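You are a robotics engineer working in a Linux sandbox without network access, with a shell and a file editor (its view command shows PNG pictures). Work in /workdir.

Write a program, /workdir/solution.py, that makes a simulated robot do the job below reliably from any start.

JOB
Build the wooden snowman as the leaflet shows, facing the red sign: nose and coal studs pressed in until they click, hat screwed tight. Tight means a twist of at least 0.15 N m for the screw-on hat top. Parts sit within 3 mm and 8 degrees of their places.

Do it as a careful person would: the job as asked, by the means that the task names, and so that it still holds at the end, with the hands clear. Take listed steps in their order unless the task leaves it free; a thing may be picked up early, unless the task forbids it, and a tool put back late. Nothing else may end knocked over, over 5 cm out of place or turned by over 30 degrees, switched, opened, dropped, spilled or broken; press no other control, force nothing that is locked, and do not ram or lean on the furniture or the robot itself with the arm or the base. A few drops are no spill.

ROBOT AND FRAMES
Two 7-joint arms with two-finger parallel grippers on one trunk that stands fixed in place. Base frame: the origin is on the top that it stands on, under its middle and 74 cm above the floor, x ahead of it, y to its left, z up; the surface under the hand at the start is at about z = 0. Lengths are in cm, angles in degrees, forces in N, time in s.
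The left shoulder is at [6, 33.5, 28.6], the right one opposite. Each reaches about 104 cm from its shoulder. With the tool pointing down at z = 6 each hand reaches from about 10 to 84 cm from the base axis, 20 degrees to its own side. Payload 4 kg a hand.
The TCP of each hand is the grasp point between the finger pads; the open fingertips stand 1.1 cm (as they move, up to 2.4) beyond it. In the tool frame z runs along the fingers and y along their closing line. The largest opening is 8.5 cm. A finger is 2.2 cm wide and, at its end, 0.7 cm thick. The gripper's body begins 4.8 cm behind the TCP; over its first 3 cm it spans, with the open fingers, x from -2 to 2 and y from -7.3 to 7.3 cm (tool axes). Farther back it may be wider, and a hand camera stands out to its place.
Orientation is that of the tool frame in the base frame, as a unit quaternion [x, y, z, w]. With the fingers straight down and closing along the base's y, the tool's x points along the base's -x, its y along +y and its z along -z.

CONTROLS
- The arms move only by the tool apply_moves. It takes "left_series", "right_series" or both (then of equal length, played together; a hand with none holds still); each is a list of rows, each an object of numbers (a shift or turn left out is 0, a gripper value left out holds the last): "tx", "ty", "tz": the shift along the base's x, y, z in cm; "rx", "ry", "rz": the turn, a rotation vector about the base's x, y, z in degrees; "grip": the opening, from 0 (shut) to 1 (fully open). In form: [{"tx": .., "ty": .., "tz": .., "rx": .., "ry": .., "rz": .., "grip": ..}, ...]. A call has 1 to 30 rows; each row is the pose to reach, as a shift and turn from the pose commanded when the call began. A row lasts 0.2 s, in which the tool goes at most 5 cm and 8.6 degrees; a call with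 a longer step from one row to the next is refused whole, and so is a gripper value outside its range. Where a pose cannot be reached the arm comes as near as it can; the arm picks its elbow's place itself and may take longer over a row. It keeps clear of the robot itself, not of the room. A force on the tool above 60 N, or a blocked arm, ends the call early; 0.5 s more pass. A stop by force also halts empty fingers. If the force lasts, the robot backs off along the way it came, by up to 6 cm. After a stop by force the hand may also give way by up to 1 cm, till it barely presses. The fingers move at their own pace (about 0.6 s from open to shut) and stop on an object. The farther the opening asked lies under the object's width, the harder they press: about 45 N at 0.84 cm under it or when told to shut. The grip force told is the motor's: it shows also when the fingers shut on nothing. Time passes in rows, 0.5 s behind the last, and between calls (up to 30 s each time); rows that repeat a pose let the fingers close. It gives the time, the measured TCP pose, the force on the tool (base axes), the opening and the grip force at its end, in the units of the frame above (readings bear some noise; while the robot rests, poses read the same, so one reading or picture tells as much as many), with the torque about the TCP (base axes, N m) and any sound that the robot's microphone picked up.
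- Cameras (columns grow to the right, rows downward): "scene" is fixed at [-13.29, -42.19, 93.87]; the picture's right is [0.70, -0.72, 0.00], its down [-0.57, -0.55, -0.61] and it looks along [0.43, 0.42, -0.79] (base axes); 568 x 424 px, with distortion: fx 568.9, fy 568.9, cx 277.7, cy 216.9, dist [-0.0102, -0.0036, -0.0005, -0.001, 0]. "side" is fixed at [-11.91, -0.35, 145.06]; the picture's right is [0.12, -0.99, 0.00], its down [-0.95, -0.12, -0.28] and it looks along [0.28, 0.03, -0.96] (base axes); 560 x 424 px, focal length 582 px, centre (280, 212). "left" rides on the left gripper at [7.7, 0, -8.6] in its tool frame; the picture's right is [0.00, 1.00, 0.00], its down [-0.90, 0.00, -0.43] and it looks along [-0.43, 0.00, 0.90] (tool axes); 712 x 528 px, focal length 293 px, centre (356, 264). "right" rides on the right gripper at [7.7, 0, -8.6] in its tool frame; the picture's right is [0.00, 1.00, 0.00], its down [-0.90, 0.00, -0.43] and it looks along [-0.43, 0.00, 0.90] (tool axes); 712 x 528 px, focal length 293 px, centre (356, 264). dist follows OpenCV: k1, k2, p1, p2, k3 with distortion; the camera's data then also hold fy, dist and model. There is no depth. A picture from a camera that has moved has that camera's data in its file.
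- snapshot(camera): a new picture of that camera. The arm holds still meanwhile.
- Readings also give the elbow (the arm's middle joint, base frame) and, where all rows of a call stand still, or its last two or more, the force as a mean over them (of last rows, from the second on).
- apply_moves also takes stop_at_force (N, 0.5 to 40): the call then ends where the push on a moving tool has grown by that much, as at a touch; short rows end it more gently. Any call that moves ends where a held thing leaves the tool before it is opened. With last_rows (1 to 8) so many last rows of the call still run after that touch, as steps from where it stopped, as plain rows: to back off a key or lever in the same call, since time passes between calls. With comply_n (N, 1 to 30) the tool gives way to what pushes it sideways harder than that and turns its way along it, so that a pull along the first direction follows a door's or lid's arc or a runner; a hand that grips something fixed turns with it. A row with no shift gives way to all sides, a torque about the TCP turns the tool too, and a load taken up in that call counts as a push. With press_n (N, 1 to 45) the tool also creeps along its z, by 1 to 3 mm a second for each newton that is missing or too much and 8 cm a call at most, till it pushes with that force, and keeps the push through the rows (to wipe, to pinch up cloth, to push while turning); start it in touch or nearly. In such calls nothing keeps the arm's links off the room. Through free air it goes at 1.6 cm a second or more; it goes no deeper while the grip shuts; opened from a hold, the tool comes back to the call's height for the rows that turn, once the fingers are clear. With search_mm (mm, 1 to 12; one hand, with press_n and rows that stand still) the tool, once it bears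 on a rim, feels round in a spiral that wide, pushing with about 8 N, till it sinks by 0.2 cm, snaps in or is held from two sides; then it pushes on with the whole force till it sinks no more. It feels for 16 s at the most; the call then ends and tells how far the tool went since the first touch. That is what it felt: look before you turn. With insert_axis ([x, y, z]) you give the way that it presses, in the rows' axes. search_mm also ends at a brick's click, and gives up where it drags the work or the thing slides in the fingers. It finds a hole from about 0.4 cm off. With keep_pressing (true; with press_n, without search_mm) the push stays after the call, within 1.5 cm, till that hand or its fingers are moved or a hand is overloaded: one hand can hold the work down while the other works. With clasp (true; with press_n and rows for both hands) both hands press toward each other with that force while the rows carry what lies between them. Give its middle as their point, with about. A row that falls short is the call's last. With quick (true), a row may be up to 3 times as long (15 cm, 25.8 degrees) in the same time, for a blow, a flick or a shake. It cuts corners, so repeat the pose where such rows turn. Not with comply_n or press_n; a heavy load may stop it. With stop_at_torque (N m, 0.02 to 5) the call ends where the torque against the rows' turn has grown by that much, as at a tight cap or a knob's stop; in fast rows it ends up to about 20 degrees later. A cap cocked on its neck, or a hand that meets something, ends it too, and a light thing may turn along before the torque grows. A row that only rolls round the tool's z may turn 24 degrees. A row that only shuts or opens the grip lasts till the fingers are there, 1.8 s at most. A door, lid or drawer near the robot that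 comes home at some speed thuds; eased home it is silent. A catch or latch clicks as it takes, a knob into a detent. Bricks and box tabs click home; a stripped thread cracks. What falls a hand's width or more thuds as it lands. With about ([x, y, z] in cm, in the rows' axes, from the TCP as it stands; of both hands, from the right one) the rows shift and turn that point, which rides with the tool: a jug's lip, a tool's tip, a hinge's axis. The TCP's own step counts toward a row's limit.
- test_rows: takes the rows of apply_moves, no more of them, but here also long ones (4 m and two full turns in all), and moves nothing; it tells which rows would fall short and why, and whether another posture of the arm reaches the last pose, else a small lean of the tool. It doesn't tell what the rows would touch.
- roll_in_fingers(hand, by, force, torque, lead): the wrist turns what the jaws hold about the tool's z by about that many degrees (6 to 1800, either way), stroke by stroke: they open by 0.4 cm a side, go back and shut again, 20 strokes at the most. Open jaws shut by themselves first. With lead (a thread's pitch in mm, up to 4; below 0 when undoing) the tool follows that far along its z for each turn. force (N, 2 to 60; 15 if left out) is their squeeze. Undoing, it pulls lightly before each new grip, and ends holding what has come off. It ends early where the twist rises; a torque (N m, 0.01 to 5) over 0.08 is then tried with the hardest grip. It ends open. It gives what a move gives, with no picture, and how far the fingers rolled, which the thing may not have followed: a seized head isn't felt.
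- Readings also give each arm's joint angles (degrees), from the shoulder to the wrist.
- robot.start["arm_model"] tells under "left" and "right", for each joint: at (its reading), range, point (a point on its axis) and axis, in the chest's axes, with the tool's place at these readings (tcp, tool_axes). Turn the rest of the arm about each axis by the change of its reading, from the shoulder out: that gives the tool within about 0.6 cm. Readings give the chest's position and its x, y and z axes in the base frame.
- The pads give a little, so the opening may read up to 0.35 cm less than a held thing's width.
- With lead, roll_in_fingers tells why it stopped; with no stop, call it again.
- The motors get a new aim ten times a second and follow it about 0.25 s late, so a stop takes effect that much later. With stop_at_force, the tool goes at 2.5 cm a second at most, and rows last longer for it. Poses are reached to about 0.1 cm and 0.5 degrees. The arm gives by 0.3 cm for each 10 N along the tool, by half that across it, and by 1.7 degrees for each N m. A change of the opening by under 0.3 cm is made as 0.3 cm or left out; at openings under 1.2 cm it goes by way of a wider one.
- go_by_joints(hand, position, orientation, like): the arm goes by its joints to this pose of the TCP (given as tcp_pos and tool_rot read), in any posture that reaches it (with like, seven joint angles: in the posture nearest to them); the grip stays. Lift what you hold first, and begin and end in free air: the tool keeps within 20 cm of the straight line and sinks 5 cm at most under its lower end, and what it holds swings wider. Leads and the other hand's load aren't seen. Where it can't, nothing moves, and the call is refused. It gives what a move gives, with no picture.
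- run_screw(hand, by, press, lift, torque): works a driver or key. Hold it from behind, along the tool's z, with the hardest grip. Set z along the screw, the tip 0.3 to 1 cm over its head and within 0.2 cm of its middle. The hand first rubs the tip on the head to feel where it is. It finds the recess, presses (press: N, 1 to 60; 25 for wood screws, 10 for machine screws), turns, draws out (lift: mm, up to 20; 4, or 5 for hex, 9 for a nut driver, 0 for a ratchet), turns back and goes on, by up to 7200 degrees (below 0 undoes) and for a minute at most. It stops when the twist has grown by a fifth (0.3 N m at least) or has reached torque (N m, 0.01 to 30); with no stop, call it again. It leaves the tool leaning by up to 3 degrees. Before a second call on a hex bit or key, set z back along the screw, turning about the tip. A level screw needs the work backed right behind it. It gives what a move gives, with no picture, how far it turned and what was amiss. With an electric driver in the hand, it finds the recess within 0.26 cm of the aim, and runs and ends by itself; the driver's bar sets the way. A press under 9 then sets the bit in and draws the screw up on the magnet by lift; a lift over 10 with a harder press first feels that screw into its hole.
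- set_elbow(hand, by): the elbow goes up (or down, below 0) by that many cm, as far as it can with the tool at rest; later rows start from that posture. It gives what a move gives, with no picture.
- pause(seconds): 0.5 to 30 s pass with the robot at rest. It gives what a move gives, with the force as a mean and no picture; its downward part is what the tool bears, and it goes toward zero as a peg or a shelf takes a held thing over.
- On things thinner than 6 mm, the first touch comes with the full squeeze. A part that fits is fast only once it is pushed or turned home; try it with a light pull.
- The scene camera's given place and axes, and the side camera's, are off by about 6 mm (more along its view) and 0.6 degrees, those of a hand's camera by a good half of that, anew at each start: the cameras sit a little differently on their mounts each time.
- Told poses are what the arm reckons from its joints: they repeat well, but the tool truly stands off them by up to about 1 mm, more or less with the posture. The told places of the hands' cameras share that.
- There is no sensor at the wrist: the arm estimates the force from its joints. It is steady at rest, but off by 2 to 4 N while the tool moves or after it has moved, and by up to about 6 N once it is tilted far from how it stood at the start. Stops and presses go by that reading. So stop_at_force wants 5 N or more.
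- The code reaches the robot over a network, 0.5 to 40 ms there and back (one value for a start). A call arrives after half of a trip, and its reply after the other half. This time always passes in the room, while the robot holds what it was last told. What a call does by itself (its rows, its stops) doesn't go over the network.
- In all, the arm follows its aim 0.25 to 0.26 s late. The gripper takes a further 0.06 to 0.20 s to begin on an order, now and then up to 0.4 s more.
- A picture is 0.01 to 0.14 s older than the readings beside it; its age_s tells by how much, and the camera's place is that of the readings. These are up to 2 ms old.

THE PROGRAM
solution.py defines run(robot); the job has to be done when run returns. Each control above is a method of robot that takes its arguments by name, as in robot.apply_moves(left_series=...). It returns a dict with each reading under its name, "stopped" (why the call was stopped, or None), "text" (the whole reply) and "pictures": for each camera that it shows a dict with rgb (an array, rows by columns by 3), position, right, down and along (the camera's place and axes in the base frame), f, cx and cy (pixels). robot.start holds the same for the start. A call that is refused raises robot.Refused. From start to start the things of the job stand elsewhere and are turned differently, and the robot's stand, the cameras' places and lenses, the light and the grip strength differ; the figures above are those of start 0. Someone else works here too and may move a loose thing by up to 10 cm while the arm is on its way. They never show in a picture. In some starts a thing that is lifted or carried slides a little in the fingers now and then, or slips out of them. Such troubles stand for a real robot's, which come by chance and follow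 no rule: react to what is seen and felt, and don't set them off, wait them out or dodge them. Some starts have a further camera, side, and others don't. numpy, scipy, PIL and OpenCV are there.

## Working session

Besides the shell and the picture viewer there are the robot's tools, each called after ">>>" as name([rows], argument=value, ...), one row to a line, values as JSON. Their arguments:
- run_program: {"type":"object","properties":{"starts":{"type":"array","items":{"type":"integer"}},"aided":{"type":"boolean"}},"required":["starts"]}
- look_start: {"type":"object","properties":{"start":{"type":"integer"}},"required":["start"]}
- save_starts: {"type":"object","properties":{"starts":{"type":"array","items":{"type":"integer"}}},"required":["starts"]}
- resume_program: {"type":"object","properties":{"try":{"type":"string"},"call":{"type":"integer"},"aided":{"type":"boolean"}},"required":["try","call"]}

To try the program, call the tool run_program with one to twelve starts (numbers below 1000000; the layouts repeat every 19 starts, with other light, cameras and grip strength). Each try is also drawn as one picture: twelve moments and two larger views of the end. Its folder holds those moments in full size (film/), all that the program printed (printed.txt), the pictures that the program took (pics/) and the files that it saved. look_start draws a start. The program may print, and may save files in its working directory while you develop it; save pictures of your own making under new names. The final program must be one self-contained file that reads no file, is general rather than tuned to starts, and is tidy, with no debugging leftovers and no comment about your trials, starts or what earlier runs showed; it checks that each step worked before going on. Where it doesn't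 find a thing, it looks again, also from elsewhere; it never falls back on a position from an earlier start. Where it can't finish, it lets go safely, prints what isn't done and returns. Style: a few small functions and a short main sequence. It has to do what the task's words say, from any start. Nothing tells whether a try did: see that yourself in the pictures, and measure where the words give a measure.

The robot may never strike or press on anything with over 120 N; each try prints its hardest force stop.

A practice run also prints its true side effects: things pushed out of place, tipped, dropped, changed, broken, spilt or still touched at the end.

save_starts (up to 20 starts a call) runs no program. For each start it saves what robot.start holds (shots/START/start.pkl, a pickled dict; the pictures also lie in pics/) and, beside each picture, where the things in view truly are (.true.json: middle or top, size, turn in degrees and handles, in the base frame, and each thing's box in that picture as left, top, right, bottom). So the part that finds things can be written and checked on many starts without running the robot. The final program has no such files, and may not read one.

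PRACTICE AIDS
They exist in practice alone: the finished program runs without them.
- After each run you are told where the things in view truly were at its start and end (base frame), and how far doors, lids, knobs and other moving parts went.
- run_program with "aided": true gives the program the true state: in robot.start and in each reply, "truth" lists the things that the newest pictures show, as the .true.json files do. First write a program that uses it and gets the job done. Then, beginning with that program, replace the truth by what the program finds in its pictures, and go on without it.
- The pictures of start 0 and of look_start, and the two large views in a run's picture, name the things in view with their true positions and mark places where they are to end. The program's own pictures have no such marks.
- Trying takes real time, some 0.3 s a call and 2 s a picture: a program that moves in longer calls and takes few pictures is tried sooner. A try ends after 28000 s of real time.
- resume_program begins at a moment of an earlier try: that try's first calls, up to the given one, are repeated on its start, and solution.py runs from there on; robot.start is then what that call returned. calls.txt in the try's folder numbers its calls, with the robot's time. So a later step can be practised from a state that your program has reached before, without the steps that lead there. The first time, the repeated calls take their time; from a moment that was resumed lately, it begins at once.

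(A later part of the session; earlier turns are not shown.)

View /workdir/dev/m.png

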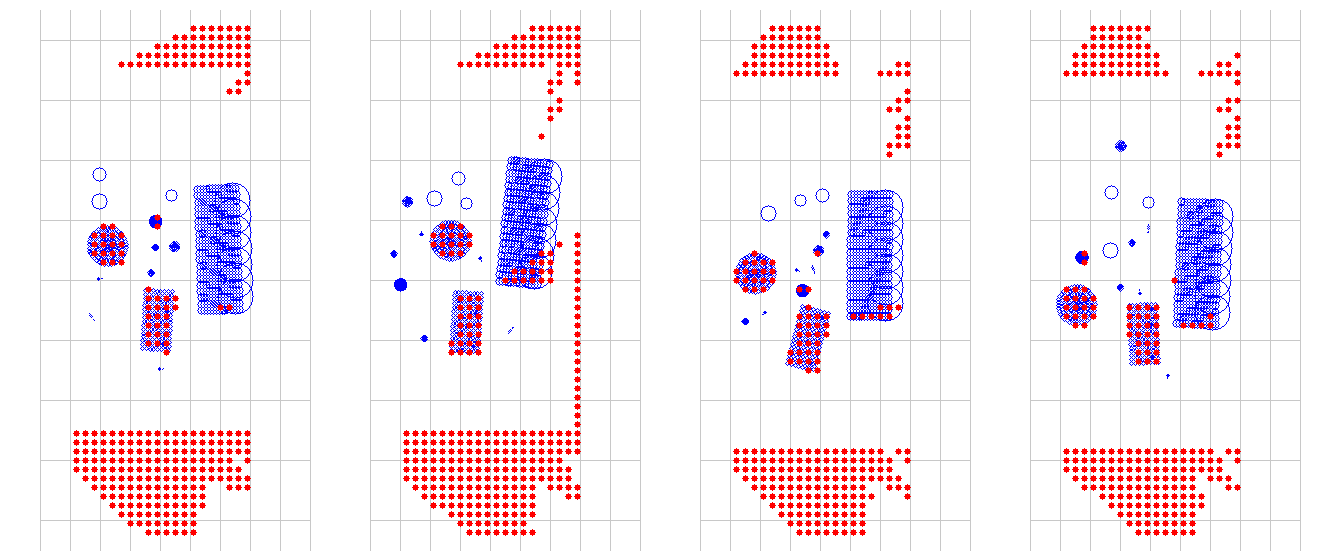

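```bash
cd /workdir; ls; wc -l src/* dev/*.py; cat src/a_geom.py src/b_robot.py src/c_kit.py
```

```text
dev
pics
runs
shots
solution.py
src
start0
    75 src/a_geom.py
   146 src/b_robot.py
   117 src/c_kit.py
    73 src/d_arm.py
    55 src/e_cell.py
   204 src/f_1look.py
   143 src/f_2find.py
   191 src/f_3eyes.py
   199 src/g_plan.py
   314 src/h_job.py
    36 dev/aided_eyes.py
    80 dev/base.py
    19 dev/colours.py
    14 dev/colplot.py
   203 dev/core0.py
    12 dev/data.py
    59 dev/dry.py
    41 dev/exp1.py
    34 dev/exp2.py
    30 dev/exp3.py
    18 dev/exp4.py
    13 dev/exp5.py
    43 dev/exp6.py
    32 dev/expc.py
    27 dev/lay.py
    64 dev/log.py
     9 dev/mont.py
     6 dev/overview.py
    10 dev/pres.py
    76 dev/replay.py
    16 dev/resid.py
     9 dev/show.py
    26 dev/sitemap.py
    16 dev/stats.py
    23 dev/t.py
    15 dev/tfind.py
    23 dev/unwrap.py
    24 dev/vis.py
  2495 total
"""Builds the wooden snowman of the leaflet, one part at a time, by the two hand cameras.

Lengths are in cm and angles in degrees; a pose is a 4 x 4 matrix in the base frame.
Every part has its own z along its axis, and the stand and the balls face along their x.
"""
from collections import namedtuple

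import cv2
import numpy as np
from numpy.linalg import inv, norm
from scipy.spatial import ConvexHull
from scipy.spatial.transform import Rotation


class Trouble(Exception):
    """A step did not go as it should."""


# ---------------------------------------------------------------- poses

X, Y, Z = np.eye(3)
SAME = np.eye(4)


def unit(v):
    return np.asarray(v, float) / (norm(v, axis=-1, keepdims=True) + 1e-12)


def pose_of(place, axes):
    pose = np.zeros(np.broadcast_shapes(np.shape(place)[:-1], np.shape(axes)[:-2]) + (4, 4))
    pose[..., :3, :3], pose[..., :3, 3], pose[..., 3, 3] = axes, place, 1
    return pose


def shift(*v):
    return pose_of(v[0] if len(v) == 1 else v, np.eye(3))


def turn(axis, degrees):
    vector = np.multiply.outer(np.asarray(degrees, float), axis)
    axes = Rotation.from_rotvec(vector.reshape(-1, 3), degrees=True).as_matrix()
    return pose_of(np.zeros(3), axes.reshape(vector.shape + (3,)))


def apply(pose, points):
    return np.asarray(points) @ pose[:3, :3].T + pose[:3, 3]


def rotation_vector(pose):
    return Rotation.from_matrix(pose[..., :3, :3]).as_rotvec(degrees=True)


def heading(v):
    return np.degrees(np.arctan2(v[1], v[0]))


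def angle(a, b):
    return np.degrees(np.arccos(np.clip(unit(a) @ unit(b), -1, 1)))


def lean(yaw, tilt):
    """The tool pointing down, then tilted; a positive tilt lowers its camera."""
    return turn(Z, yaw) @ turn(Y, 180 - np.asarray(tilt))


def chain(a, b, radius, gap=None):
    """Spheres (x, y, z, radius) along a line."""
    count = int(norm(np.subtract(b, a)) / (gap or radius)) + 2
    return np.c_[np.linspace(a, b, count), np.full(count, radius)]


def placed(pose, spheres):
    return np.c_[apply(pose, spheres[:, :3]), spheres[:, 3]]


# ---------------------------------------------------------------- the robot's build

SIDE = dict(left=1, right=-1)
UPPER_ARM, FOREARM, HAND = 42.1, 31.4, 31.0
JOINT_LIMITS = np.array([125, 100, 175, 145, 175, 117, 175])
JOINT_EFFORT = np.array([1.5, 1.5, 1, 1, 1.2, 1.5, 0.5])
OPEN, PAD = 8.5, 1.1
CAMERA, SIGHT = np.array([7.685, 0, -8.607]), unit([-0.2, 0, 1])
TRUNK = np.vstack(
    [[[0, 0, 1.5, 5.6], [0, 0, 6, 4.8]], chain([-0.5, 0, 10], [-18, 0, 83], 2.3)]
    + [chain([-11, y, 9.4], [6.3, y, 9.4], 1.2) for y in (-1.6, 0, 1.6)]
    + [chain([6, y, 0], [6, y, 28.6], 5.1, 3) for y in (-33, 33)])
HAND_BODY = np.array([[0, 0, -1, 3.7], [0, 3.5, -6, 4], [0, -3.5, -6, 4], [6, 0, -12, 5]], float)


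def shoulder(hand):
    return np.array([6, 33 * SIDE[hand], 28.6])


def fingertip(width):
    """How far the fingertips stand beyond the TCP at this opening."""
    return np.sqrt(5.715 ** 2 - (width / 2 - 0.49) ** 2) - 3.25


def hand_boxes(width):
    """Rounded boxes (middle, half size, radius) in the tool frame, the four of the fingertips first."""
    tip, half = fingertip(width), width / 2
    out = max(6.2, half + 3.1)
    link = (half + 3.1 + out) / 4
    finger = [(0, half + .38, tip - 1.9, PAD, .38, 1.9, 0), (0, half + 1.05, tip - 2.2, 1, .35, 1.6, 0),
              (0, half + 1.7, tip - 4.35, 1.7, 1.4, .95, 0),
              (0, link + half / 2 + .15, tip - 5.9, 2, link - half / 2 - .15, .9, 0)]
    body = [(0, 0, -7.2, 2, out, 2.4, 0), (0, 0, -18, 0, 0, 7, 3.9), (8.1, 0, -9.6, .6, .4, .6, 1.1),
            (5.4, 0, -11, 1.5, 0, .4, .5), (5.8, 0, -14.6, 1.2, 3.5, .5, 1.2),
            (-4.2, 0, -9.85, 1.1, 1.6, 1.85, 0), (0, 0, -HAND, 0, 0, 0, 6)]
    return np.array([(x, side * y, *rest) for x, y, *rest in finger for side in (1, -1)] + body, float)


def hand_gaps(tools, width, spheres):
    """For each tool pose and box: the room to the spheres, and the height over the table."""
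    boxes, axes, place = hand_boxes(width), tools[:, :3, :3], tools[:, :3, 3]
    height = axes[:, 2] @ boxes[:, :3].T + place[:, 2:] - abs(axes[:, 2]) @ boxes[:, 3:6].T - boxes[:, 6]
    local = (spheres[:, :3] - place[:, None]) @ axes
    near = (abs(local - [2, 0, -17]) - spheres[:, 3:] < [11.5, 10.5, 23]).all(-1)
    tool, sphere = np.nonzero(near)
    outside = np.maximum(abs(local[near][:, None] - boxes[:, :3]) - boxes[:, 3:6], 0)
    room = np.full(height.shape, 3.0)
    np.minimum.at(room, tool, norm(outside, axis=-1) - spheres[sphere, 3:] - boxes[:, 6])
    return room, height


def link_gap(a, b, spheres):
    """The room between each line from a to b and the spheres."""
    line, offset = (b - a)[..., None, :], spheres[:, :3] - a[..., None, :]
    along = np.clip((offset * line).sum(-1) / (line * line).sum(-1), 0, 1)
    return (norm(offset - along[..., None] * line, axis=-1) - spheres[:, 3]).min(-1)


def arm_gap(hand, tools, elbow, wrist, spheres):
    """The room that the upper arm and the forearm have, also from the hand."""
    top = np.broadcast_to(shoulder(hand), elbow.shape)
    spheres = spheres[(spheres[:, 2] + spheres[:, 3] > 9) & (norm(spheres[:, :2] - shoulder(hand)[:2], axis=1) > 1)]
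    spheres = spheres[np.unique(spheres[:, :3] // 2, axis=0, return_index=True)[1]]
    gaps = [link_gap(top, elbow, spheres) - 6.5, link_gap(elbow, wrist, spheres) - 6, elbow[..., 2] - 12]
    for x, z, radius in ((0, -3, 6), (5, -12, 6)):
        offset = tools[..., :3, :] @ [x, 0, z, 1] - top
        along = np.clip((offset * (elbow - top)).sum(-1, keepdims=True) / UPPER_ARM ** 2, 0, 1)
        gaps.append(norm(offset - along * (elbow - top), axis=-1) - radius - 5)
    return np.min(gaps, axis=0)


def euler_zyz(axes, flip):
    sign = np.where(flip, -1.0, 1.0)
    return np.degrees(np.stack([np.arctan2(sign * axes[..., 1, 2], sign * axes[..., 0, 2]),
                                sign * np.arccos(np.clip(axes[..., 2, 2], -1, 1)),
                                np.arctan2(sign * axes[..., 2, 1], -sign * axes[..., 2, 0])], -1))


def joint_signs(hand):
    return np.array([-1, 0, 1, 0, 1, 0, 1]) * SIDE[hand] + [0, 1, 0, 1, 0, 1, 0]


def posture(hand, tools, swivel, flip):
    """Joint angles, elbow and wrist for tool poses, the elbow swung that far from its highest place."""
    axes = tools[..., :3, :3]
    wrist = tools[..., :3, 3] - HAND * axes[..., 2]
    reach = norm(wrist - shoulder(hand), axis=-1, keepdims=True)
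    out = (wrist - shoulder(hand)) / reach
    cosine = np.clip((UPPER_ARM ** 2 + reach ** 2 - FOREARM ** 2) / (2 * UPPER_ARM * reach), -1, .9999)
    up, swivel = unit(Z - out[..., 2:] * out), np.radians(swivel)
    upper = cosine * out + np.sqrt(1 - cosine ** 2) * (np.cos(swivel) * up + np.sin(swivel) * np.cross(out, up))
    elbow = shoulder(hand) + UPPER_ARM * upper
    fore = unit(wrist - elbow)
    hinge = unit(np.cross(upper, fore))
    first = np.stack([np.cross(hinge, upper), hinge, upper], -1)
    second = np.stack([np.cross(hinge, fore), hinge, fore], -2)
    bend = np.degrees(np.arccos(np.clip((upper * fore).sum(-1, keepdims=True), -1, 1)))
    joints = [euler_zyz(first, first[..., 2, 0] > 0), bend, euler_zyz(second @ axes * [-1, -1, 1], flip)]
    return np.concatenate(joints, -1) * joint_signs(hand), elbow, wrist


def forward(hand, joints):
    """Tool pose, elbow and wrist at these joint angles."""
    q = np.moveaxis(joints * joint_signs(hand), -1, 0)
    elbow = shift(shoulder(hand)) @ turn(Z, q[0]) @ turn(Y, q[1]) @ turn(Z, q[2]) @ shift(0, 0, UPPER_ARM)
    wrist = elbow @ turn(Y, q[3]) @ shift(0, 0, FOREARM)
    tool = wrist @ turn(Z, q[4]) @ turn(Y, q[5]) @ turn(Z, q[6] + 180) @ shift(0, 0, HAND)
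    return tool, elbow[..., :3, 3], wrist[..., :3, 3]


def joint_margin(joints):
    """About how many degrees a posture is from a joint's end or a stretched elbow."""
    return np.minimum(((JOINT_LIMITS - abs(joints)) * [2, 1, 9, 2.5, 1, 1.5, 1]).min(-1), joints[..., 3] - 22)


def best_postures(hand, paths, spheres, near):
    """For each path of tool poses: its best posture's merit (below 0: none) and first joint angles."""
    merit, start = np.full(len(paths), -1.0), np.zeros((len(paths), 7))
    for swivel in (0, -15, 15, -30, 30, -45, 45, -60, 60):
        room = None
        for flip in (False, True):
            joints, elbow, wrist = posture(hand, paths, swivel, flip)
            margin = np.minimum(joint_margin(joints), 2 * (abs(joints[..., 5]) - 8)).min(1)
            margin = np.minimum(margin, 90 - abs(np.diff(joints[..., 4:], axis=1)).max((1, 2)))
            effort = 0.1 * abs(swivel) + 0.02 * abs(joints[:, 0] - near) @ JOINT_EFFORT
            if not ((margin > 5) & (1 - effort / 50 > merit)).any():
                continue
            room = arm_gap(hand, paths, elbow, wrist, spheres).min(1) if room is None else room
            margin = np.minimum(margin, 6 * room)
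            value = np.where(margin > 5, np.maximum(np.minimum(margin, 25) / 25 - effort / 50, 0.01), -1)
            better = value > merit
            merit[better], start[better] = value[better], joints[better, 0]
    return merit, start


def nearest_posture(hand, tool, near):
    """The joint angles for a tool pose that are most like the given ones; None if it is out of reach."""
    swivels = np.arange(-100, 101, 5.0)[:, None]
    tools = np.broadcast_to(tool, (len(swivels), 4, 4))
    joints = np.vstack([posture(hand, tools, swivels, flip)[0] for flip in (False, True)])
    twin = joints * [1, -1, 1, 1, 1, 1, 1] - np.sign(joints) * [180, 0, 180, 0, 0, 0, 0]
    joints = np.vstack([joints, twin])
    joints = joints[joint_margin(joints) > -5]
    return joints[np.argmin((joints - near) ** 2 @ JOINT_EFFORT)] if len(joints) else None


# ---------------------------------------------------------------- the kit

DISC, ROD, PLATE = 7.08, 18.6, 1.8
PITCH, TIGHT = 1.4, 0.22
BALLS = dict(big=(2.87, 5.4), middle=(2.48, 4.5), head=(2.08, 3.7))


def ball_profile(radius, height):
    z = radius * np.sin(np.linspace(-1, 1, 17) * np.arcsin(height / 2 / radius))
    return np.c_[z + height / 2, np.sqrt(radius ** 2 - z ** 2)].ravel()


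def socket(ball, yaw=0, up=0):
    """A place on a ball's skin, its z pointing out."""
    radius, height = BALLS[ball]
    return shift(0, 0, height / 2) @ turn(Z, yaw) @ turn(Y, 90 - up) @ shift(0, 0, radius)


# The convex pieces of each part: a colour, then height and radius in turn.
PROFILES = dict(
    stand=[('wood', 0, DISC, 1.6, DISC, PLATE, 6.9), ('steel', PLATE, .4, ROD - .15, .38, ROD, .25)],
    scarf=[('red', 0, 1.5, .2, 1.78, .45, 1.85, .7, 1.78, .9, 1.5)],
    brim=[('black', 0, 2.25, .4, 2.25), ('red', .4, 1.26, 1.1, 1.28)],
    hat=[('black', 0, 1.28, 2.4, 1.41)],
    stud=[('wood', 0, .3, 1, .3), ('black', 1, .7, 1.8, .7, 2, .5)],
    nose=[('wood', 0, .3, 1.1, .3), ('orange', 1.1, .62, 1.9, .62, 3.6, .1)],
    tree=[('brown', 0, .3, 2, .3), ('fir', 2, 1.58, 3.4, .8), ('fir', 3.4, 1.15, 4.9, .5), ('fir', 4.9, .8, 7.1, .02)],
    twig=[('brown', 0, .3, 3.9, .3), ('white', 3.9, .58, 4.4, .58), ('fir', 4.4, .55, 4.7, .7, 5.6, .7, 6.1, .2)],
    broom=[('wood', 0, .3, 5.3, .3), ('straw', 5.3, .35, 7, .72, 8.8, .87)],
    **{name: [('white', *ball_profile(*size))] for name, size in BALLS.items()})

# Where a part can be gripped, and at what tilts of the tool from its axis, the better ones first.
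Hold = namedtuple('Hold', 'height width depth tilts ledge', defaults=[0])
STEEP = (0, -20, 20, -35, 35, -50, 50, -65, 65)
FLAT = (-80, 80, -100, 100, -120, 120, -140, 140)
HOLDS = dict(
    stand=[Hold(16.5, .8, 1, STEEP[:5])],
    big=[Hold(2.7, 5.7, 1.3, (42, -57, 50, -65, 35, 60, 0) + FLAT)],
    middle=[Hold(2.25, 4.9, 1.3, (42, -57, 50, -65, 35, -48, 60, 0) + FLAT)],
    head=[Hold(1.85, 4.1, 1.2, STEEP + FLAT)],
    scarf=[Hold(.45, 3.75, .35, STEEP + FLAT + (180,))],
    brim=[Hold(.85, 2.55, .35, STEEP, ledge=.37), Hold(.2, 4.5, .5, STEEP + FLAT)],
    hat=[Hold(1.6, 2.8, 1, (0,)), Hold(1.2, 2.8, .8, STEEP[1:] + FLAT)],
    stud=[Hold(2.3, 1.4, .6, (-90, 90)), Hold(1.5, 1.4, .5, (-60, 60, -35, 35, -120, 120, -140, 140))],
    nose=[Hold(2.35, 1.25, .5, (-104, 104)), Hold(1.5, 1.25, .5, (-80, 80, -130, 130, -60, 60))],
    tree=[Hold(2.1, 3.1, .5, STEEP + FLAT[:4])],
    twig=[Hold(5.2, 1.4, .7, STEEP + FLAT[:4])],
    broom=[Hold(7.8, 1.65, .9, STEEP + FLAT[:4])])

# How far from upright the parts rest on the table, the better way first.
RESTS = dict(stand=(0,), big=(0, 90), middle=(0, 90), head=(0, 90), scarf=(0,), brim=(0, 50), hat=(0, 90),
             stud=(90,), nose=(104,), tree=(0, 108), twig=(85,), broom=(86,))
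# How far from upright they may come to lie when they have fallen.
FALLS = dict(scarf=(0, 60), brim=(0, 50, 140, 180), hat=(0, 90), stud=(90, 115, 180), nose=(104, 75, 0), tree=(0, 55, 108),
             twig=(0, 85), broom=(0, 86))

# The leaflet's steps in their order: what each part goes on, where, and how far it slides to get there.
Seat = namedtuple('Seat', 'base pose depth')
SEATS = {name: Seat('stand', shift(0, 0, z), ROD - z)
         for name, z in dict(big=PLATE, middle=7.2, scarf=11.7, head=12.6, brim=16.3, hat=17.4).items()}
ON_ROD, ON_BOARD = tuple(SEATS), ('twig', 'broom')
SEATS.update(
    stud1=Seat('big', socket('big') @ shift(0, 0, -.95), .95),
    stud2=Seat('middle', socket('middle') @ shift(0, 0, -.95), .95),
    nose=Seat('head', socket('head') @ shift(0, 0, -1.05), 1.05),
    broom=Seat('stand', shift(1.5, 5, .4), 1.4),
    tree=Seat('stand', shift(-.6, -5, .4), 1.4),
    twig1=Seat('middle', socket('middle', 90, 35) @ shift(0, 0, -1.4), 1.4),
    twig2=Seat('middle', socket('middle', -90, 35) @ shift(0, 0, -1.4), 1.4))
PUSH_FITS = ('stud1', 'stud2', 'nose')
FASTENED = ('hat', *PUSH_FITS)


def kind(name):
    return name.rstrip('12')


def length(name):
    return PROFILES[kind(name)][-1][-2]


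def ring(radius, z, count):
    around = np.linspace(0, 2 * np.pi, count, endpoint=False)
    return np.c_[radius * np.cos(around), radius * np.sin(around), np.full(count, z)]


def filling(profile):
    """Spheres that about fill a turned piece."""
    heights, radii = np.reshape(profile, (-1, 2)).T
    size = min(radii.max(), np.ptp(heights) / 2, .9)
    spheres = []
    for z in np.linspace(heights[0] + size, heights[-1] - size, int(np.ptp(heights) / size - .5)):
        radius = np.interp(z, heights, radii)
        spheres.append([0, 0, z, min(radius, 1.1 * size)])
        for r in np.arange(radius - size, .1, -1.4 * size):
            spheres += [[*point, 1.1 * size] for point in ring(r, z, int(5 * r / size) + 4)]
    return np.array(spheres)


def slab(pose, length, width, radius):
    reach = length / 2 - radius, width / 2 - radius
    rows = np.linspace(-reach[1], reach[1], int(width / radius / 1.5) + 1)
    return placed(pose, np.vstack([chain([-reach[0], y, 0], [reach[0], y, 0], 1.1 * radius, 1.5 * radius) for y in rows]))


LEAFLET = turn(X, 63) @ shift(0, 14.85, 0)
BODIES = {name: np.vstack([filling(piece[1:]) for piece in pieces]) for name, pieces in PROFILES.items()}
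BODIES.update({name: np.array([[0, 0, height / 2, radius]]) for name, (radius, height) in BALLS.items()})
BODIES.update(board=slab(shift(0, 0, .9), 21.2, 10.6, .9),
              leaflet=np.vstack([slab(LEAFLET @ shift(0, 0, -1.2), 43.5, 31, 1.5), chain([-16, 13, 5], [16, 13, 5], 6)]))


def lowest(name, pose):
    """The height of a part's lowest point."""
    heights, radii = np.concatenate([piece[1:] for piece in PROFILES.get(kind(name), [(0, 0, 0)])]).reshape(-1, 2).T
    return pose[..., 2, 3] + (heights * pose[..., 2, 2:3] - radii * norm(pose[..., :2, 2:3], axis=-2)).min(-1)
```

```bash
cd /workdir; cat src/d_arm.py src/e_cell.py
```

```text
# ---------------------------------------------------------------- one arm

class Arm:
    """Moves one arm from the pose that it reads, and raises Trouble where a move goes wrong."""

    def __init__(self, robot, hand):
        self.robot, self.hand = robot, hand
        self.held_width = self.way_out = self.base = None
        self.bias = self.local = SAME
        self.read(robot.start)

    @property
    def pose(self):
        return self.bias @ self.reading @ self.local

    def read(self, reply):
        def get(reading):
            return np.array(reply[f'{self.hand}_{reading}'])
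        self.reply = reply
        self.reading = pose_of(get('tcp_pos'), Rotation.from_quat(get('tool_rot')).as_matrix())
        self.joints, self.width = get('joint angles'), float(get('gripper_width'))
        if self.held_width is not None and self.width < 0.6 * self.held_width:
            self.held_width = None
            raise Trouble('the part slipped out of the fingers')

    def rows(self, rows, **options):
        self.read(self.robot.apply_moves(**{f'{self.hand}_series': rows}, **options))

    def move(self, pose, speed=15, touch=None):
        """Goes straight to a pose, in cm a second. With touch (N) it tells whether it got there untouched."""
        change = np.r_[pose[:3, 3] - self.pose[:3, 3], rotation_vector(pose @ inv(self.pose))]
        count = min(int(max(norm(change[:3]) / (0.2 * speed), norm(change[3:]) / 6)) + 1, 29)
        keys = 'tx', 'ty', 'tz', 'rx', 'ry', 'rz'
        rows = [dict(zip(keys, (change * min(i / count, 1)).tolist())) for i in range(1, count + 2)]
        self.rows(rows, **({'stop_at_force': touch} if touch else {}))
        if touch and self.reply['stopped']:
            return False
        self.check(pose)
        return True

    def step(self, way, **options):
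        return self.move(shift(way) @ self.pose, **options)

    def hop(self, pose, joints):
        """Goes to a pose by the joints, to keep the posture that was planned."""
        quaternion = Rotation.from_matrix(pose[:3, :3]).as_quat()
        try:
            self.read(self.robot.go_by_joints(hand=self.hand, position=pose[:3, 3].tolist(),
                                              orientation=quaternion.tolist(), like=joints.tolist()))
            self.check(pose)
        except self.robot.Refused:
            self.move(pose)

    def check(self, pose):
        if self.reply['stopped']:
            raise Trouble(f'the {self.hand} arm was stopped: {self.reply["stopped"]}')
        if norm(self.pose[:3, 3] - pose[:3, 3]) > 1.2 or norm(rotation_vector(pose @ inv(self.pose))) > 5:
            raise Trouble(f'the {self.hand} arm fell short')

    def fingers(self, width):
        self.held_width = None
        if abs(min(width, OPEN) - self.width) > 0.25:
            self.rows([{'grip': min(width / OPEN, 1)}] * 2)

    def press(self, way, force, **options):
        self.rows([{}] * 3, press_n=force, insert_axis=unit(way).tolist(), **options)

    def roll(self, degrees, torque):
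        """Screws what lies between the fingers in, and tells whether the twist rose to that torque."""
        self.held_width = None
        self.read(self.robot.roll_in_fingers(hand=self.hand, by=degrees, force=15, torque=torque, lead=PITCH))
        return 'torque asked' in (self.reply['stopped'] or '')

# ---------------------------------------------------------------- what is where

class Thing:
    """Something on the table (base None), in a hand or on another part."""

    def __init__(self, name, base, local):
        self.name, self.base, self.local = name, base, local

    @property
    def pose(self):
        return self.local if self.base is None else self.base.pose @ self.local

    def body(self):
        return placed(self.pose, BODIES[kind(self.name)])

    def offset(self):
        """Its pose against that which the leaflet asks for."""
        return inv(SEATS[self.name].pose) @ self.local

    def rides_on(self, other):
        return self.base is other or isinstance(self.base, Thing) and self.base.rides_on(other)


class Cell:
    """The arms, the things that have been found, and the parts that are fastened."""

    def __init__(self, robot):
        self.robot = robot
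        self.arms = [Arm(robot, hand) for hand in SIDE]
        self.things = {}
        self.clutter = np.zeros((0, 4))
        self.fastened = set()
        self.chance = np.random.default_rng(0)

    def other(self, arm):
        return self.arms[arm is self.arms[0]]

    def load(self, arm):
        return next((thing for thing in self.things.values() if thing.base is arm), None)

    def is_busy(self, arm):
        return arm.way_out is not None or self.load(arm) is not None

    def seat(self, name):
        return self.things[SEATS[name].base].pose @ SEATS[name].pose

    def obstacles(self, arm, skip=(), other_parked=False):
        other = self.other(arm)
        tool, elbow, wrist = forward(other.hand, parking(other)[1] if other_parked else other.joints)
        limbs = [chain(shoulder(other.hand), elbow, 6.5, 4), chain(elbow, wrist, 6, 4),
                 chain(wrist, apply(tool, [0, 0, -12]), 6, 4), placed(tool, HAND_BODY)]
        things = [thing.body() for name, thing in self.things.items() if name not in skip and not thing.rides_on(arm)]
        return np.vstack([TRUNK, self.clutter] + limbs + things)
```

```bash
cd /workdir; cat src/f_1look.py src/f_2find.py
```

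```text
# ---------------------------------------------------------------- how things look

Piece = namedtuple('Piece', 'colour points facing', defaults=[None])
Patch = namedtuple('Patch', 'far thing piece pixels', defaults=[None])
MOUNT = shift(CAMERA) @ turn(Y, -25.5) @ turn(Z, 90)
BEAD = np.vstack([ring(np.cos(up), np.sin(up), 8) for up in np.linspace(-1.3, 1.3, 5)])

# Each colour against the table's: mean and spread of log(red / green), log(blue / green) and log(green).
COLOURS = dict(
    table=((0, 0, -.05), (.04, .035, .28)),
    white=((.2, .09, .15), (.045, .06, .22)),
    grey=((.19, .11, -.5), (.05, .06, .2)),
    black=((.09, .06, -1.22), (.1, .08, .32)),
    red=((1.15, .15, -1), (.38, .07, .55)),
    orange=((.76, -.48, -.35), (.1, .18, .3)),
    wood=((.39, -.2, -.15), (.06, .07, .38)),
    brown=((.47, -.33, -1.1), (.12, .12, .28)),
    straw=((.37, -.53, -.4), (.07, .13, .3)),
    fir=((-.38, -.27, -.55), (.14, .07, .28)))


def block(*sides):
    return np.array(np.meshgrid(*sides), float).reshape(3, -1).T


def turned(colour, *profile):
    return Piece(colour, np.vstack([ring(r, z, int(20 + 5 * r)) for z, r in np.reshape(profile, (-1, 2))]))


def spot(pose, radius):
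    return Piece('hole', apply(pose, ring(radius, 0, 16)), pose[:3, 2])


def shapes():
    """The convex pieces of each thing, with the marks that are on them."""
    shape = {name: [turned(*piece) for piece in pieces] for name, pieces in PROFILES.items()}
    shape['board'] = [Piece('wood', block((-10.5, 10.5), (-5.2, 5.2), (0, PLATE)))]
    shape['leaflet'] = [Piece('white', apply(LEAFLET, block((-21, 21), (-14.85, 14.85), 0)))]
    shape['stand'] += [Piece('red', block((4.16, 5.84), (-3.04, 3.04), PLATE), Z)]
    shape['stand'] += [spot(SEATS[name].pose @ shift(1.35 * Z), .33) for name in ('broom', 'tree')]
    for ball, (_, height) in BALLS.items():
        shape[ball] += [spot(socket(ball) @ shift(-.09 * Z), .33), spot(shift(height * Z), .47), spot(turn(Y, 180), .47)]
    shape['middle'] += [spot(socket('middle', yaw, 35) @ shift(-.09 * Z), .33) for yaw in (90, -90)]
    shape['head'] += [spot(socket('head', yaw, 24), .2) for yaw in (24, -24)]
    return shape


SHAPES = shapes()


def balanced(rgb, table):
    """The picture in shares of the table's colour, and that colour; the old one where little table shows."""
    pixels = rgb[::4, ::4].reshape(-1, 3) + 1.0
    red, green, blue = pixels.T
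    cloth = pixels[(abs(red / green - 0.8) < 0.11) & (abs(blue / green - 0.84) < 0.1) & (green > 70)]
    if len(cloth) > 1000:
        table = np.median(cloth[cloth[:, 1] >= np.median(cloth[:, 1])], axis=0)
    return cv2.GaussianBlur((rgb / table).astype(np.float32), (0, 0), 0.6), table


def likeness(image):
    """How surely each pixel has each colour. Shaded white and glossy black both look grey; a hole is a dark dip."""
    red, green, blue = np.moveaxis(np.log(image + 0.08), -1, 0)
    tones = red - green, blue - green, green
    odds = {name: (1 + sum(((tone - m) / s) ** 2 for tone, m, s in zip(tones, mean, spread)) / 6) ** -4.5
            / np.float32(np.prod(spread)) for name, (mean, spread) in COLOURS.items()}
    total = sum(odds.values()) + 0.05
    like = {name: odds[name] / total for name in odds}
    dip = cv2.morphologyEx(green, cv2.MORPH_BLACKHAT, np.ones((27, 27)))
    return dict(like, white=like['white'] + 0.7 * like['grey'], black=like['black'] + 0.7 * like['grey'],
                steel=like['white'] + like['grey'] + like['black'], wood=like['wood'] + like['brown'] + like['straw'],
                orange=like['orange'] + like['brown'], hole=np.clip(2 * dip - 0.4, 0, 1))


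def sample(image, pixels):
    """An image's values at places given as (column, row)."""
    flat = np.reshape(pixels, (-1, 2)).astype(np.float32)
    rows = np.resize(flat, (len(flat) // 512 + 1, 512, 2))
    values = cv2.remap(image, rows, None, cv2.INTER_LINEAR if image.dtype == np.float32 else cv2.INTER_NEAREST)
    return values.reshape(-1, *image.shape[2:])[:len(flat)].reshape(np.shape(pixels)[:-1] + image.shape[2:])


def sunk(cell, thing):
    """The height on a thing's axis up to which its rod or peg is hidden in other things."""
    if thing.name == 'stand':
        return max((SEATS[name].pose[2, 3] + length(name) for name, part in cell.things.items()
                    if part.base is thing and name in ON_ROD), default=0)
    if isinstance(thing.base, Thing) and thing.name not in ON_ROD:
        return SEATS[thing.name].depth - thing.offset()[2, 3]
    on_board = thing.base is None and kind(thing.name) in ON_BOARD and thing.pose[2, 2] > 0.9
    return PLATE - thing.pose[2, 3] if on_board else 0


def layers_of(cell, thing, eye):
    """A thing's pieces where they are, with their distances; wide flat ones count as behind all else."""
    pose, floor, layers = thing.pose, sunk(cell, thing), []
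    for colour, points, facing in SHAPES[kind(thing.name)]:
        if facing is not None:
            if unit(eye - apply(pose, points[0])) @ pose[:3, :3] @ facing > 0.35 and cell.eyes.roll_doubt(thing) < 15:
                layers.append(Patch(layers[0].far - 0.001, thing, Piece(colour, apply(pose, points), facing)))
            continue
        wide = np.ptp(points[:, 0]) > 12
        if wide or points[:, 2].max() > floor:
            points = apply(pose, points if wide else np.maximum(points, [-np.inf, -np.inf, floor]))
            layers.append(Patch(norm(points.mean(0) - eye) + 100 * wide, thing, Piece(colour, points)))
    return layers


class Picture:
    """What a hand's camera saw, and where the robot's limbs were then."""

    def __init__(self, cell, arm, lens):
        arm.read(cell.robot.snapshot(camera=arm.hand))
        shot = arm.reply['pictures'][arm.hand]
        self.arm, self.lens, self.joints = arm, lens, arm.joints
        self.tool = pose_of(shot['position'], np.transpose([shot['right'], shot['down'], shot['along']])) @ inv(MOUNT)
        self.focus, self.centre = shot['f'], np.array([shot['cx'], shot['cy']]) - 0.5
        self.image, lens.table = balanced(shot['rgb'], lens.table)
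        self.like = likeness(self.image)
        arm.bias = shift(self.tool[:3, 3] - arm.reading[:3, 3])
        self.limbs = [sphere[:3] + sphere[3] * BEAD for sphere in TRUNK]
        for each in cell.arms:
            _, elbow, wrist = forward(each.hand, each.joints)
            self.limbs += [apply(each.pose, box[:3] + block(*[(-half, half) for half in box[3:6] + box[6]]))
                           for box in hand_boxes(each.width)[:9 if each is arm else None]]
            places = np.r_[np.linspace(shoulder(each.hand), elbow, 8), np.linspace(elbow, wrist, 6)]
            self.limbs += [place + 5.5 * BEAD for place in places]
        self.draw(cell)

    def project(self, points):
        """Pixels and depths."""
        local = apply(inv(self.camera), points)
        return local[..., :2] / np.maximum(local[..., 2:], 0.3) * self.focus + self.centre, local[..., 2]

    def within(self, pixels, depths):
        return (abs(pixels - self.centre) < self.centre - 4).all(-1) & (depths > 4)

    def draw(self, cell):
        """Lists the known pieces from back to front, and works out which of them each pixel should show."""
        self.camera = self.tool @ self.arm.local @ self.lens.local
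        self.eye = self.camera[:3, 3]
        layers = [Patch(norm(points.mean(0) - self.eye), None, Piece('limb', points)) for points in self.limbs]
        layers += [layer for thing in cell.things.values() for layer in layers_of(cell, thing, self.eye)]
        self.patches, self.shown = [Patch(np.inf, None, Piece('table', None))], np.zeros(self.image.shape[:2], np.int16)
        for layer in sorted(layers, key=lambda layer: -layer.far):
            pixels, depths = self.project(layer.piece.points)
            if depths.max() > 2 and (pixels.max(0) > 0).all() and (pixels.min(0) < 2 * self.centre).all():
                outline = cv2.convexHull(np.clip(pixels, -9000, 9000).round().astype(np.int32))
                cv2.fillConvexPoly(self.shown, outline, len(self.patches))
                if layer.thing is None:
                    cv2.polylines(self.shown, [outline], True, len(self.patches), 5)
                self.patches.append(layer._replace(pixels=pixels))

    def explained(self, colour):
        """Which patches have that colour, or any colour."""
        return np.array([False] + [patch.piece.colour in (colour, 'limb') for patch in self.patches[1:]])

    def evidence(self, colour, points):
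        """How much of a colour shows at these points, and whether that tells anything about something new there."""
        pixels, depths = self.project(points)
        far = np.array([0 if patch.thing and patch.thing.name == 'leaflet' else patch.far for patch in self.patches])
        far[self.explained(colour)] = 0
        plain = far[sample(self.shown, pixels)] > norm(points - self.eye, axis=-1)
        return sample(self.like[colour], pixels), plain & self.within(pixels, depths)

    def colouring(self, thing):
        """How many pixels should show a thing, and what shares of them have its colours and the table's."""
        sums = np.zeros(3)
        for index, patch in enumerate(self.patches):
            if patch.thing is thing and patch.piece.colour in COLOURS:
                there = self.shown == index
                sums += there.sum(), self.like[patch.piece.colour][there].sum(), self.like['table'][there].sum()
        return sums[0], *sums[1:] / (sums[0] + 1e-9)

    def rim(self, index):
        """Points on a patch's outline that are in plain view, with their pixels and outward directions."""
        patch = self.patches[index]
        loop = cv2.convexHull(patch.pixels.astype(np.float32), returnPoints=False)[:, 0]
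        loop = np.r_[loop, loop[0]]
        sides = np.diff(patch.pixels[loop], axis=0)
        gone = np.r_[0, np.cumsum(norm(sides, axis=1))]
        at = np.linspace(0, gone[-1], int(np.clip(gone[-1] / 3, 10, 150)) + 2)[1:-1]
        points = np.transpose([np.interp(at, gone, column) for column in patch.piece.points[loop].T])
        out = unit(sides[np.clip(np.searchsorted(gone, at) - 1, 0, len(sides) - 1)] @ [[0, -1], [1, 0]])
        pixels, depths = self.project(points)
        inner, outer = sample(self.shown, pixels - 1.5 * out), sample(self.shown, pixels + 2.5 * out)
        clear = (inner == index) & (outer < index) & ~self.explained(patch.piece.colour)[outer]
        clear &= self.within(pixels, depths)
        return points[clear], pixels[clear], out[clear]

    def edges(self, colour, pixels, out, reach):
        """How far out from each pixel that colour ends, within a reach, and how plain the edge is."""
        steps = np.arange(-reach.max() - 3, reach.max() + 3.1, 0.5)
        line = pixels[:, None] + steps[:, None] * out[:, None]
        image, like, steps = sample(self.image, line), sample(self.like[colour], line), steps[6:-6]
        slope = norm(image[:, 7:-5] ** 2 - image[:, 5:-7] ** 2, axis=-1)
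        contrast = norm(np.sqrt(image[:, 8:-4] + 0.05) - np.sqrt(image[:, 4:-8] + 0.05), axis=-1)
        ends = (like[:, :-12] + like[:, 2:-10] - like[:, 10:-2] - like[:, 12:]) / 2
        peak = np.pad((slope[:, 1:-1] >= slope[:, :-2]) & (slope[:, 1:-1] >= slope[:, 2:]), ((0, 0), (1, 1)))
        plain = peak * np.minimum(contrast / 0.2, 1) * np.clip(ends + 0.1, 0, 1)
        best = np.argmax(plain * np.exp(-(steps / reach[:, None]) ** 2) * (1 + contrast), axis=1)
        before, top, after = (slope[np.arange(len(best)), np.clip(best + i, 0, len(steps) - 1)] for i in (-1, 0, 1))
        nudge = np.clip((after - before) / (4 * top - 2 * before - 2 * after + 1e-6), -1, 1)
        return steps[best] + 0.5 * nudge, plain[np.arange(len(best)), best]
# ---------------------------------------------------------------- finding things

COMPASS = ring(1, 0, 12)[:, :2].T
ALONG = np.array([[.17], [.5], [.83]])
Find = namedtuple('Find', 'merit pose base', defaults=[None])
CONVINCING = 1.5


def sketch(name, floor):
    """A thing's rough look above a height on its axis: one piece for each colour, the widest first."""
    shape, pieces = SHAPES[kind(name)], []
    for colour in dict.fromkeys(piece.colour for piece in shape if piece.colour in COLOURS):
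        points = np.vstack([piece.points for piece in shape if piece.colour == colour])
        points = points[np.unique(np.argmax(points @ np.r_[BEAD, apply(turn(Z, 22), BEAD)].T, axis=0))]
        pieces.append(Piece(colour, np.maximum(points, [-np.inf, -np.inf, floor])))
    return sorted(pieces, key=lambda piece: -np.ptp(piece.points[:, 0]))


def agreement(pictures, pieces, poses, play):
    """For each pose: the pixels of outline in view, and what share has the right colour inside and not outside."""
    seen, right = np.full(len(poses), 1e-6), np.zeros(len(poses))
    for colour, points, facing in pieces:
        points = points @ poses[:, :3, :3].swapaxes(1, 2) + poses[:, None, :3, 3]
        middle = (points.max(1) + points.min(1))[:, None, None] / 2
        for picture in pictures:
            extremes = np.argmax(picture.project(points)[0] @ COMPASS, axis=1)
            corners = np.take_along_axis(points, extremes[..., None], 1)[:, :, None]
            sides, sight = np.roll(corners, -1, 1) - corners, picture.eye - middle
            scale, out = picture.focus / norm(sight, axis=-1), np.cross(unit(sight), sides)
            rim, weight, out = corners + ALONG * sides, norm(out, axis=-1) * scale / len(ALONG), unit(out)
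            room = ((corners - middle) * out).sum(-1)
            margin = play * np.minimum(room, 6) + 1.1 / scale
            inner, usable = picture.evidence(colour, rim - np.minimum(margin, room)[..., None] * out)
            outer, also = picture.evidence(colour, rim + margin[..., None] * out)
            weight = weight * usable * also
            if facing is not None:
                weight *= (unit(sight) * (poses[:, None, None, :3, :3] @ facing)).sum(-1) > 0.35
            seen, right = seen + weight.sum((1, 2)), right + (weight * inner * (1 - outer)).sum((1, 2))
    return seen, right / seen


def best_guess(pictures, pieces, guesses, spread, posed):
    """Breeds from the guesses whose poses agree best with the pictures, with ever less play."""
    chance = np.random.default_rng(len(guesses))
    for play in np.geomspace(0.45, 0.05, 11):
        seen, share = agreement(pictures, pieces, posed(guesses), play)
        merit = (share - 0.25) * seen ** 0.4
        order = np.argsort(-merit)
        best = Find(merit[order[0]], posed(guesses[order[:1]])[0])
        guesses = np.tile(guesses[np.resize(order, 16)], (10, 1))
        guesses[16:] += chance.normal(0, 2 * play, guesses[16:].shape) * spread
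    return best


def ground(cell, places):
    """The height of what a thing would rest on there."""
    level = np.zeros(len(places))
    if 'stand' in cell.things:
        level[norm(places[:, :2] - cell.things['stand'].pose[:2, 3], axis=1) < DISC] = PLATE
    if 'board' in cell.things:
        level[(abs(apply(inv(cell.things['board'].pose), places)[:, :2]) < [10.5, 5.2]).all(1)] = PLATE
    return level


def blobs(pictures, colour, points, size):
    """The indices of the points where the pictures show that colour, but not all round it."""
    def vote(places):
        like, usable = np.swapaxes([picture.evidence(colour, places) for picture in pictures], 0, 1)
        return (like * usable).sum(0) / (usable.sum(0) + 0.3)
    votes = vote(points)
    likely = np.flatnonzero(votes > 0.3)
    votes = votes[likely] - vote(points[likely, None] + ring(0.9 * size, 0, 6)).mean(1)
    return likely[np.argsort(-votes)[:min((votes > 0.2).sum(), 100)]]


def resting(cell, pictures, name, tilt):
    """The best pose that the pictures offer for a thing that rests at about that tilt."""
    standing_in = kind(name) in ON_BOARD and not tilt
    pieces = sketch(name, SEATS[name].depth if standing_in else 0)
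    colour, points, _ = pieces[name == 'brim' and not tilt]
    middle, size = points.mean(0), np.ptp(pieces[0].points[:, 0])

    def posed(guesses):
        poses = turn(Z, guesses[:, 3]) @ turn(Y, guesses[:, 4]) @ shift(-middle)
        return shift(guesses[:, :3] - lowest(name, poses)[:, None] * Z) @ poses

    step = min(0.3 * size, 3)
    places = block(np.arange(-8, 70, step), np.arange(-62, 62, step), 0)
    places[:, 2] = 0.4 if standing_in else ground(cell, places) * (name in SEATS)
    places = places[blobs(pictures, colour, places + apply(posed(np.array([[0, 0, 0, 0, tilt]]))[0], middle), size)]
    lying = tilt % 180 > 0
    yaws = range(-120, -59, 10) if name == 'leaflet' else range(0, 360, 20) if lying or name not in SEATS else [180]
    guesses = np.array([[*place, yaw, tilt] for place in places for yaw in yaws])
    if not len(guesses):
        return Find(0, None)
    find = best_guess(pictures, pieces, guesses, [step / 2, step / 2, 0, 10 * (len(yaws) > 1), 4 * lying], posed)
    return find._replace(merit=find.merit * (1.1 if tilt == FALLS.get(kind(name), [0])[0] else 1))


def seated(cell, pictures, name):
    """The best pose that the pictures offer for a part on its rod or in its hole."""
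    def posed(guesses):
        return cell.seat(name) @ shift(abs(guesses[:, :1]) * Z) @ turn(X, guesses[:, 1]) @ turn(Y, guesses[:, 2])
    loose = name not in ON_ROD
    pieces = sketch(name, loose * SEATS[name].depth)
    find = best_guess(pictures, pieces, block(np.arange(0, 1, 0.2), 0, 0), [0.15, 5 * loose, 5 * loose], posed)
    return find._replace(merit=1.2 * find.merit, base=cell.things[SEATS[name].base])


def locate(cell, pictures, name, handled):
    finds = [resting(cell, pictures, name, tilt) for tilt in FALLS.get(kind(name), [0])]
    if handled and name in SEATS and SEATS[name].base in cell.things:
        finds.append(seated(cell, pictures, name))
    log('   locate', name, *['%.1f' % f.merit for f in finds])  # DEBUG
    return max(finds, key=lambda find: find.merit)


def orientation(pictures, ball):
    """A ball's pose by its marks, and whether its front hole was seen."""
    height, marks = BALLS[ball.name][1], SHAPES[ball.name][1:]
    middle = apply(ball.pose, height / 2 * Z)

    def posed(guesses):
        return shift(middle) @ turn(Z, guesses[:, 0]) @ turn(Y, guesses[:, 1]) @ turn(Z, guesses[:, 2]) @ shift(-height / 2 * Z)

    find = best_guess(pictures, marks, block(range(0, 360, 4), 0, 0), [2, 0, 0], posed)
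    if ball.base is None:
        around = range(0, 360, 15)
        others = [best_guess(pictures, marks, block(range(0, 360, 4), 180, 0), [2, 0, 0], posed),
                  best_guess(pictures, marks, block(around, range(30, 151, 12), around), [5, 5, 5], posed)]
        log('   orient', ball.name, *['%.1f' % f.merit for f in [find, *others]])  # DEBUG
        find = max(find._replace(merit=1.15 * find.merit + 0.3), *others, key=lambda find: find.merit)
    seen, share = agreement(pictures, marks[:1], find.pose[None], 0.3)
    log('   front', seen, share)  # DEBUG
    return find.pose, seen[0] > 12 and share[0] > 0.35


def clutter(pictures):
    """Spheres over the places ahead and beside where the pictures show neither bare table nor a known thing."""
    places = block(range(12, 70, 3), range(-84, 85, 3), 0)
    like, usable = np.swapaxes([picture.evidence('table', places) for picture in pictures], 0, 1)
    taken = places[(usable.sum(0) > 0) & ((like * usable).max(0) < 0.05)]
    return np.vstack([np.c_[taken + height * Z, np.full(len(taken), 3)] for height in (3, 8, 13)])
```

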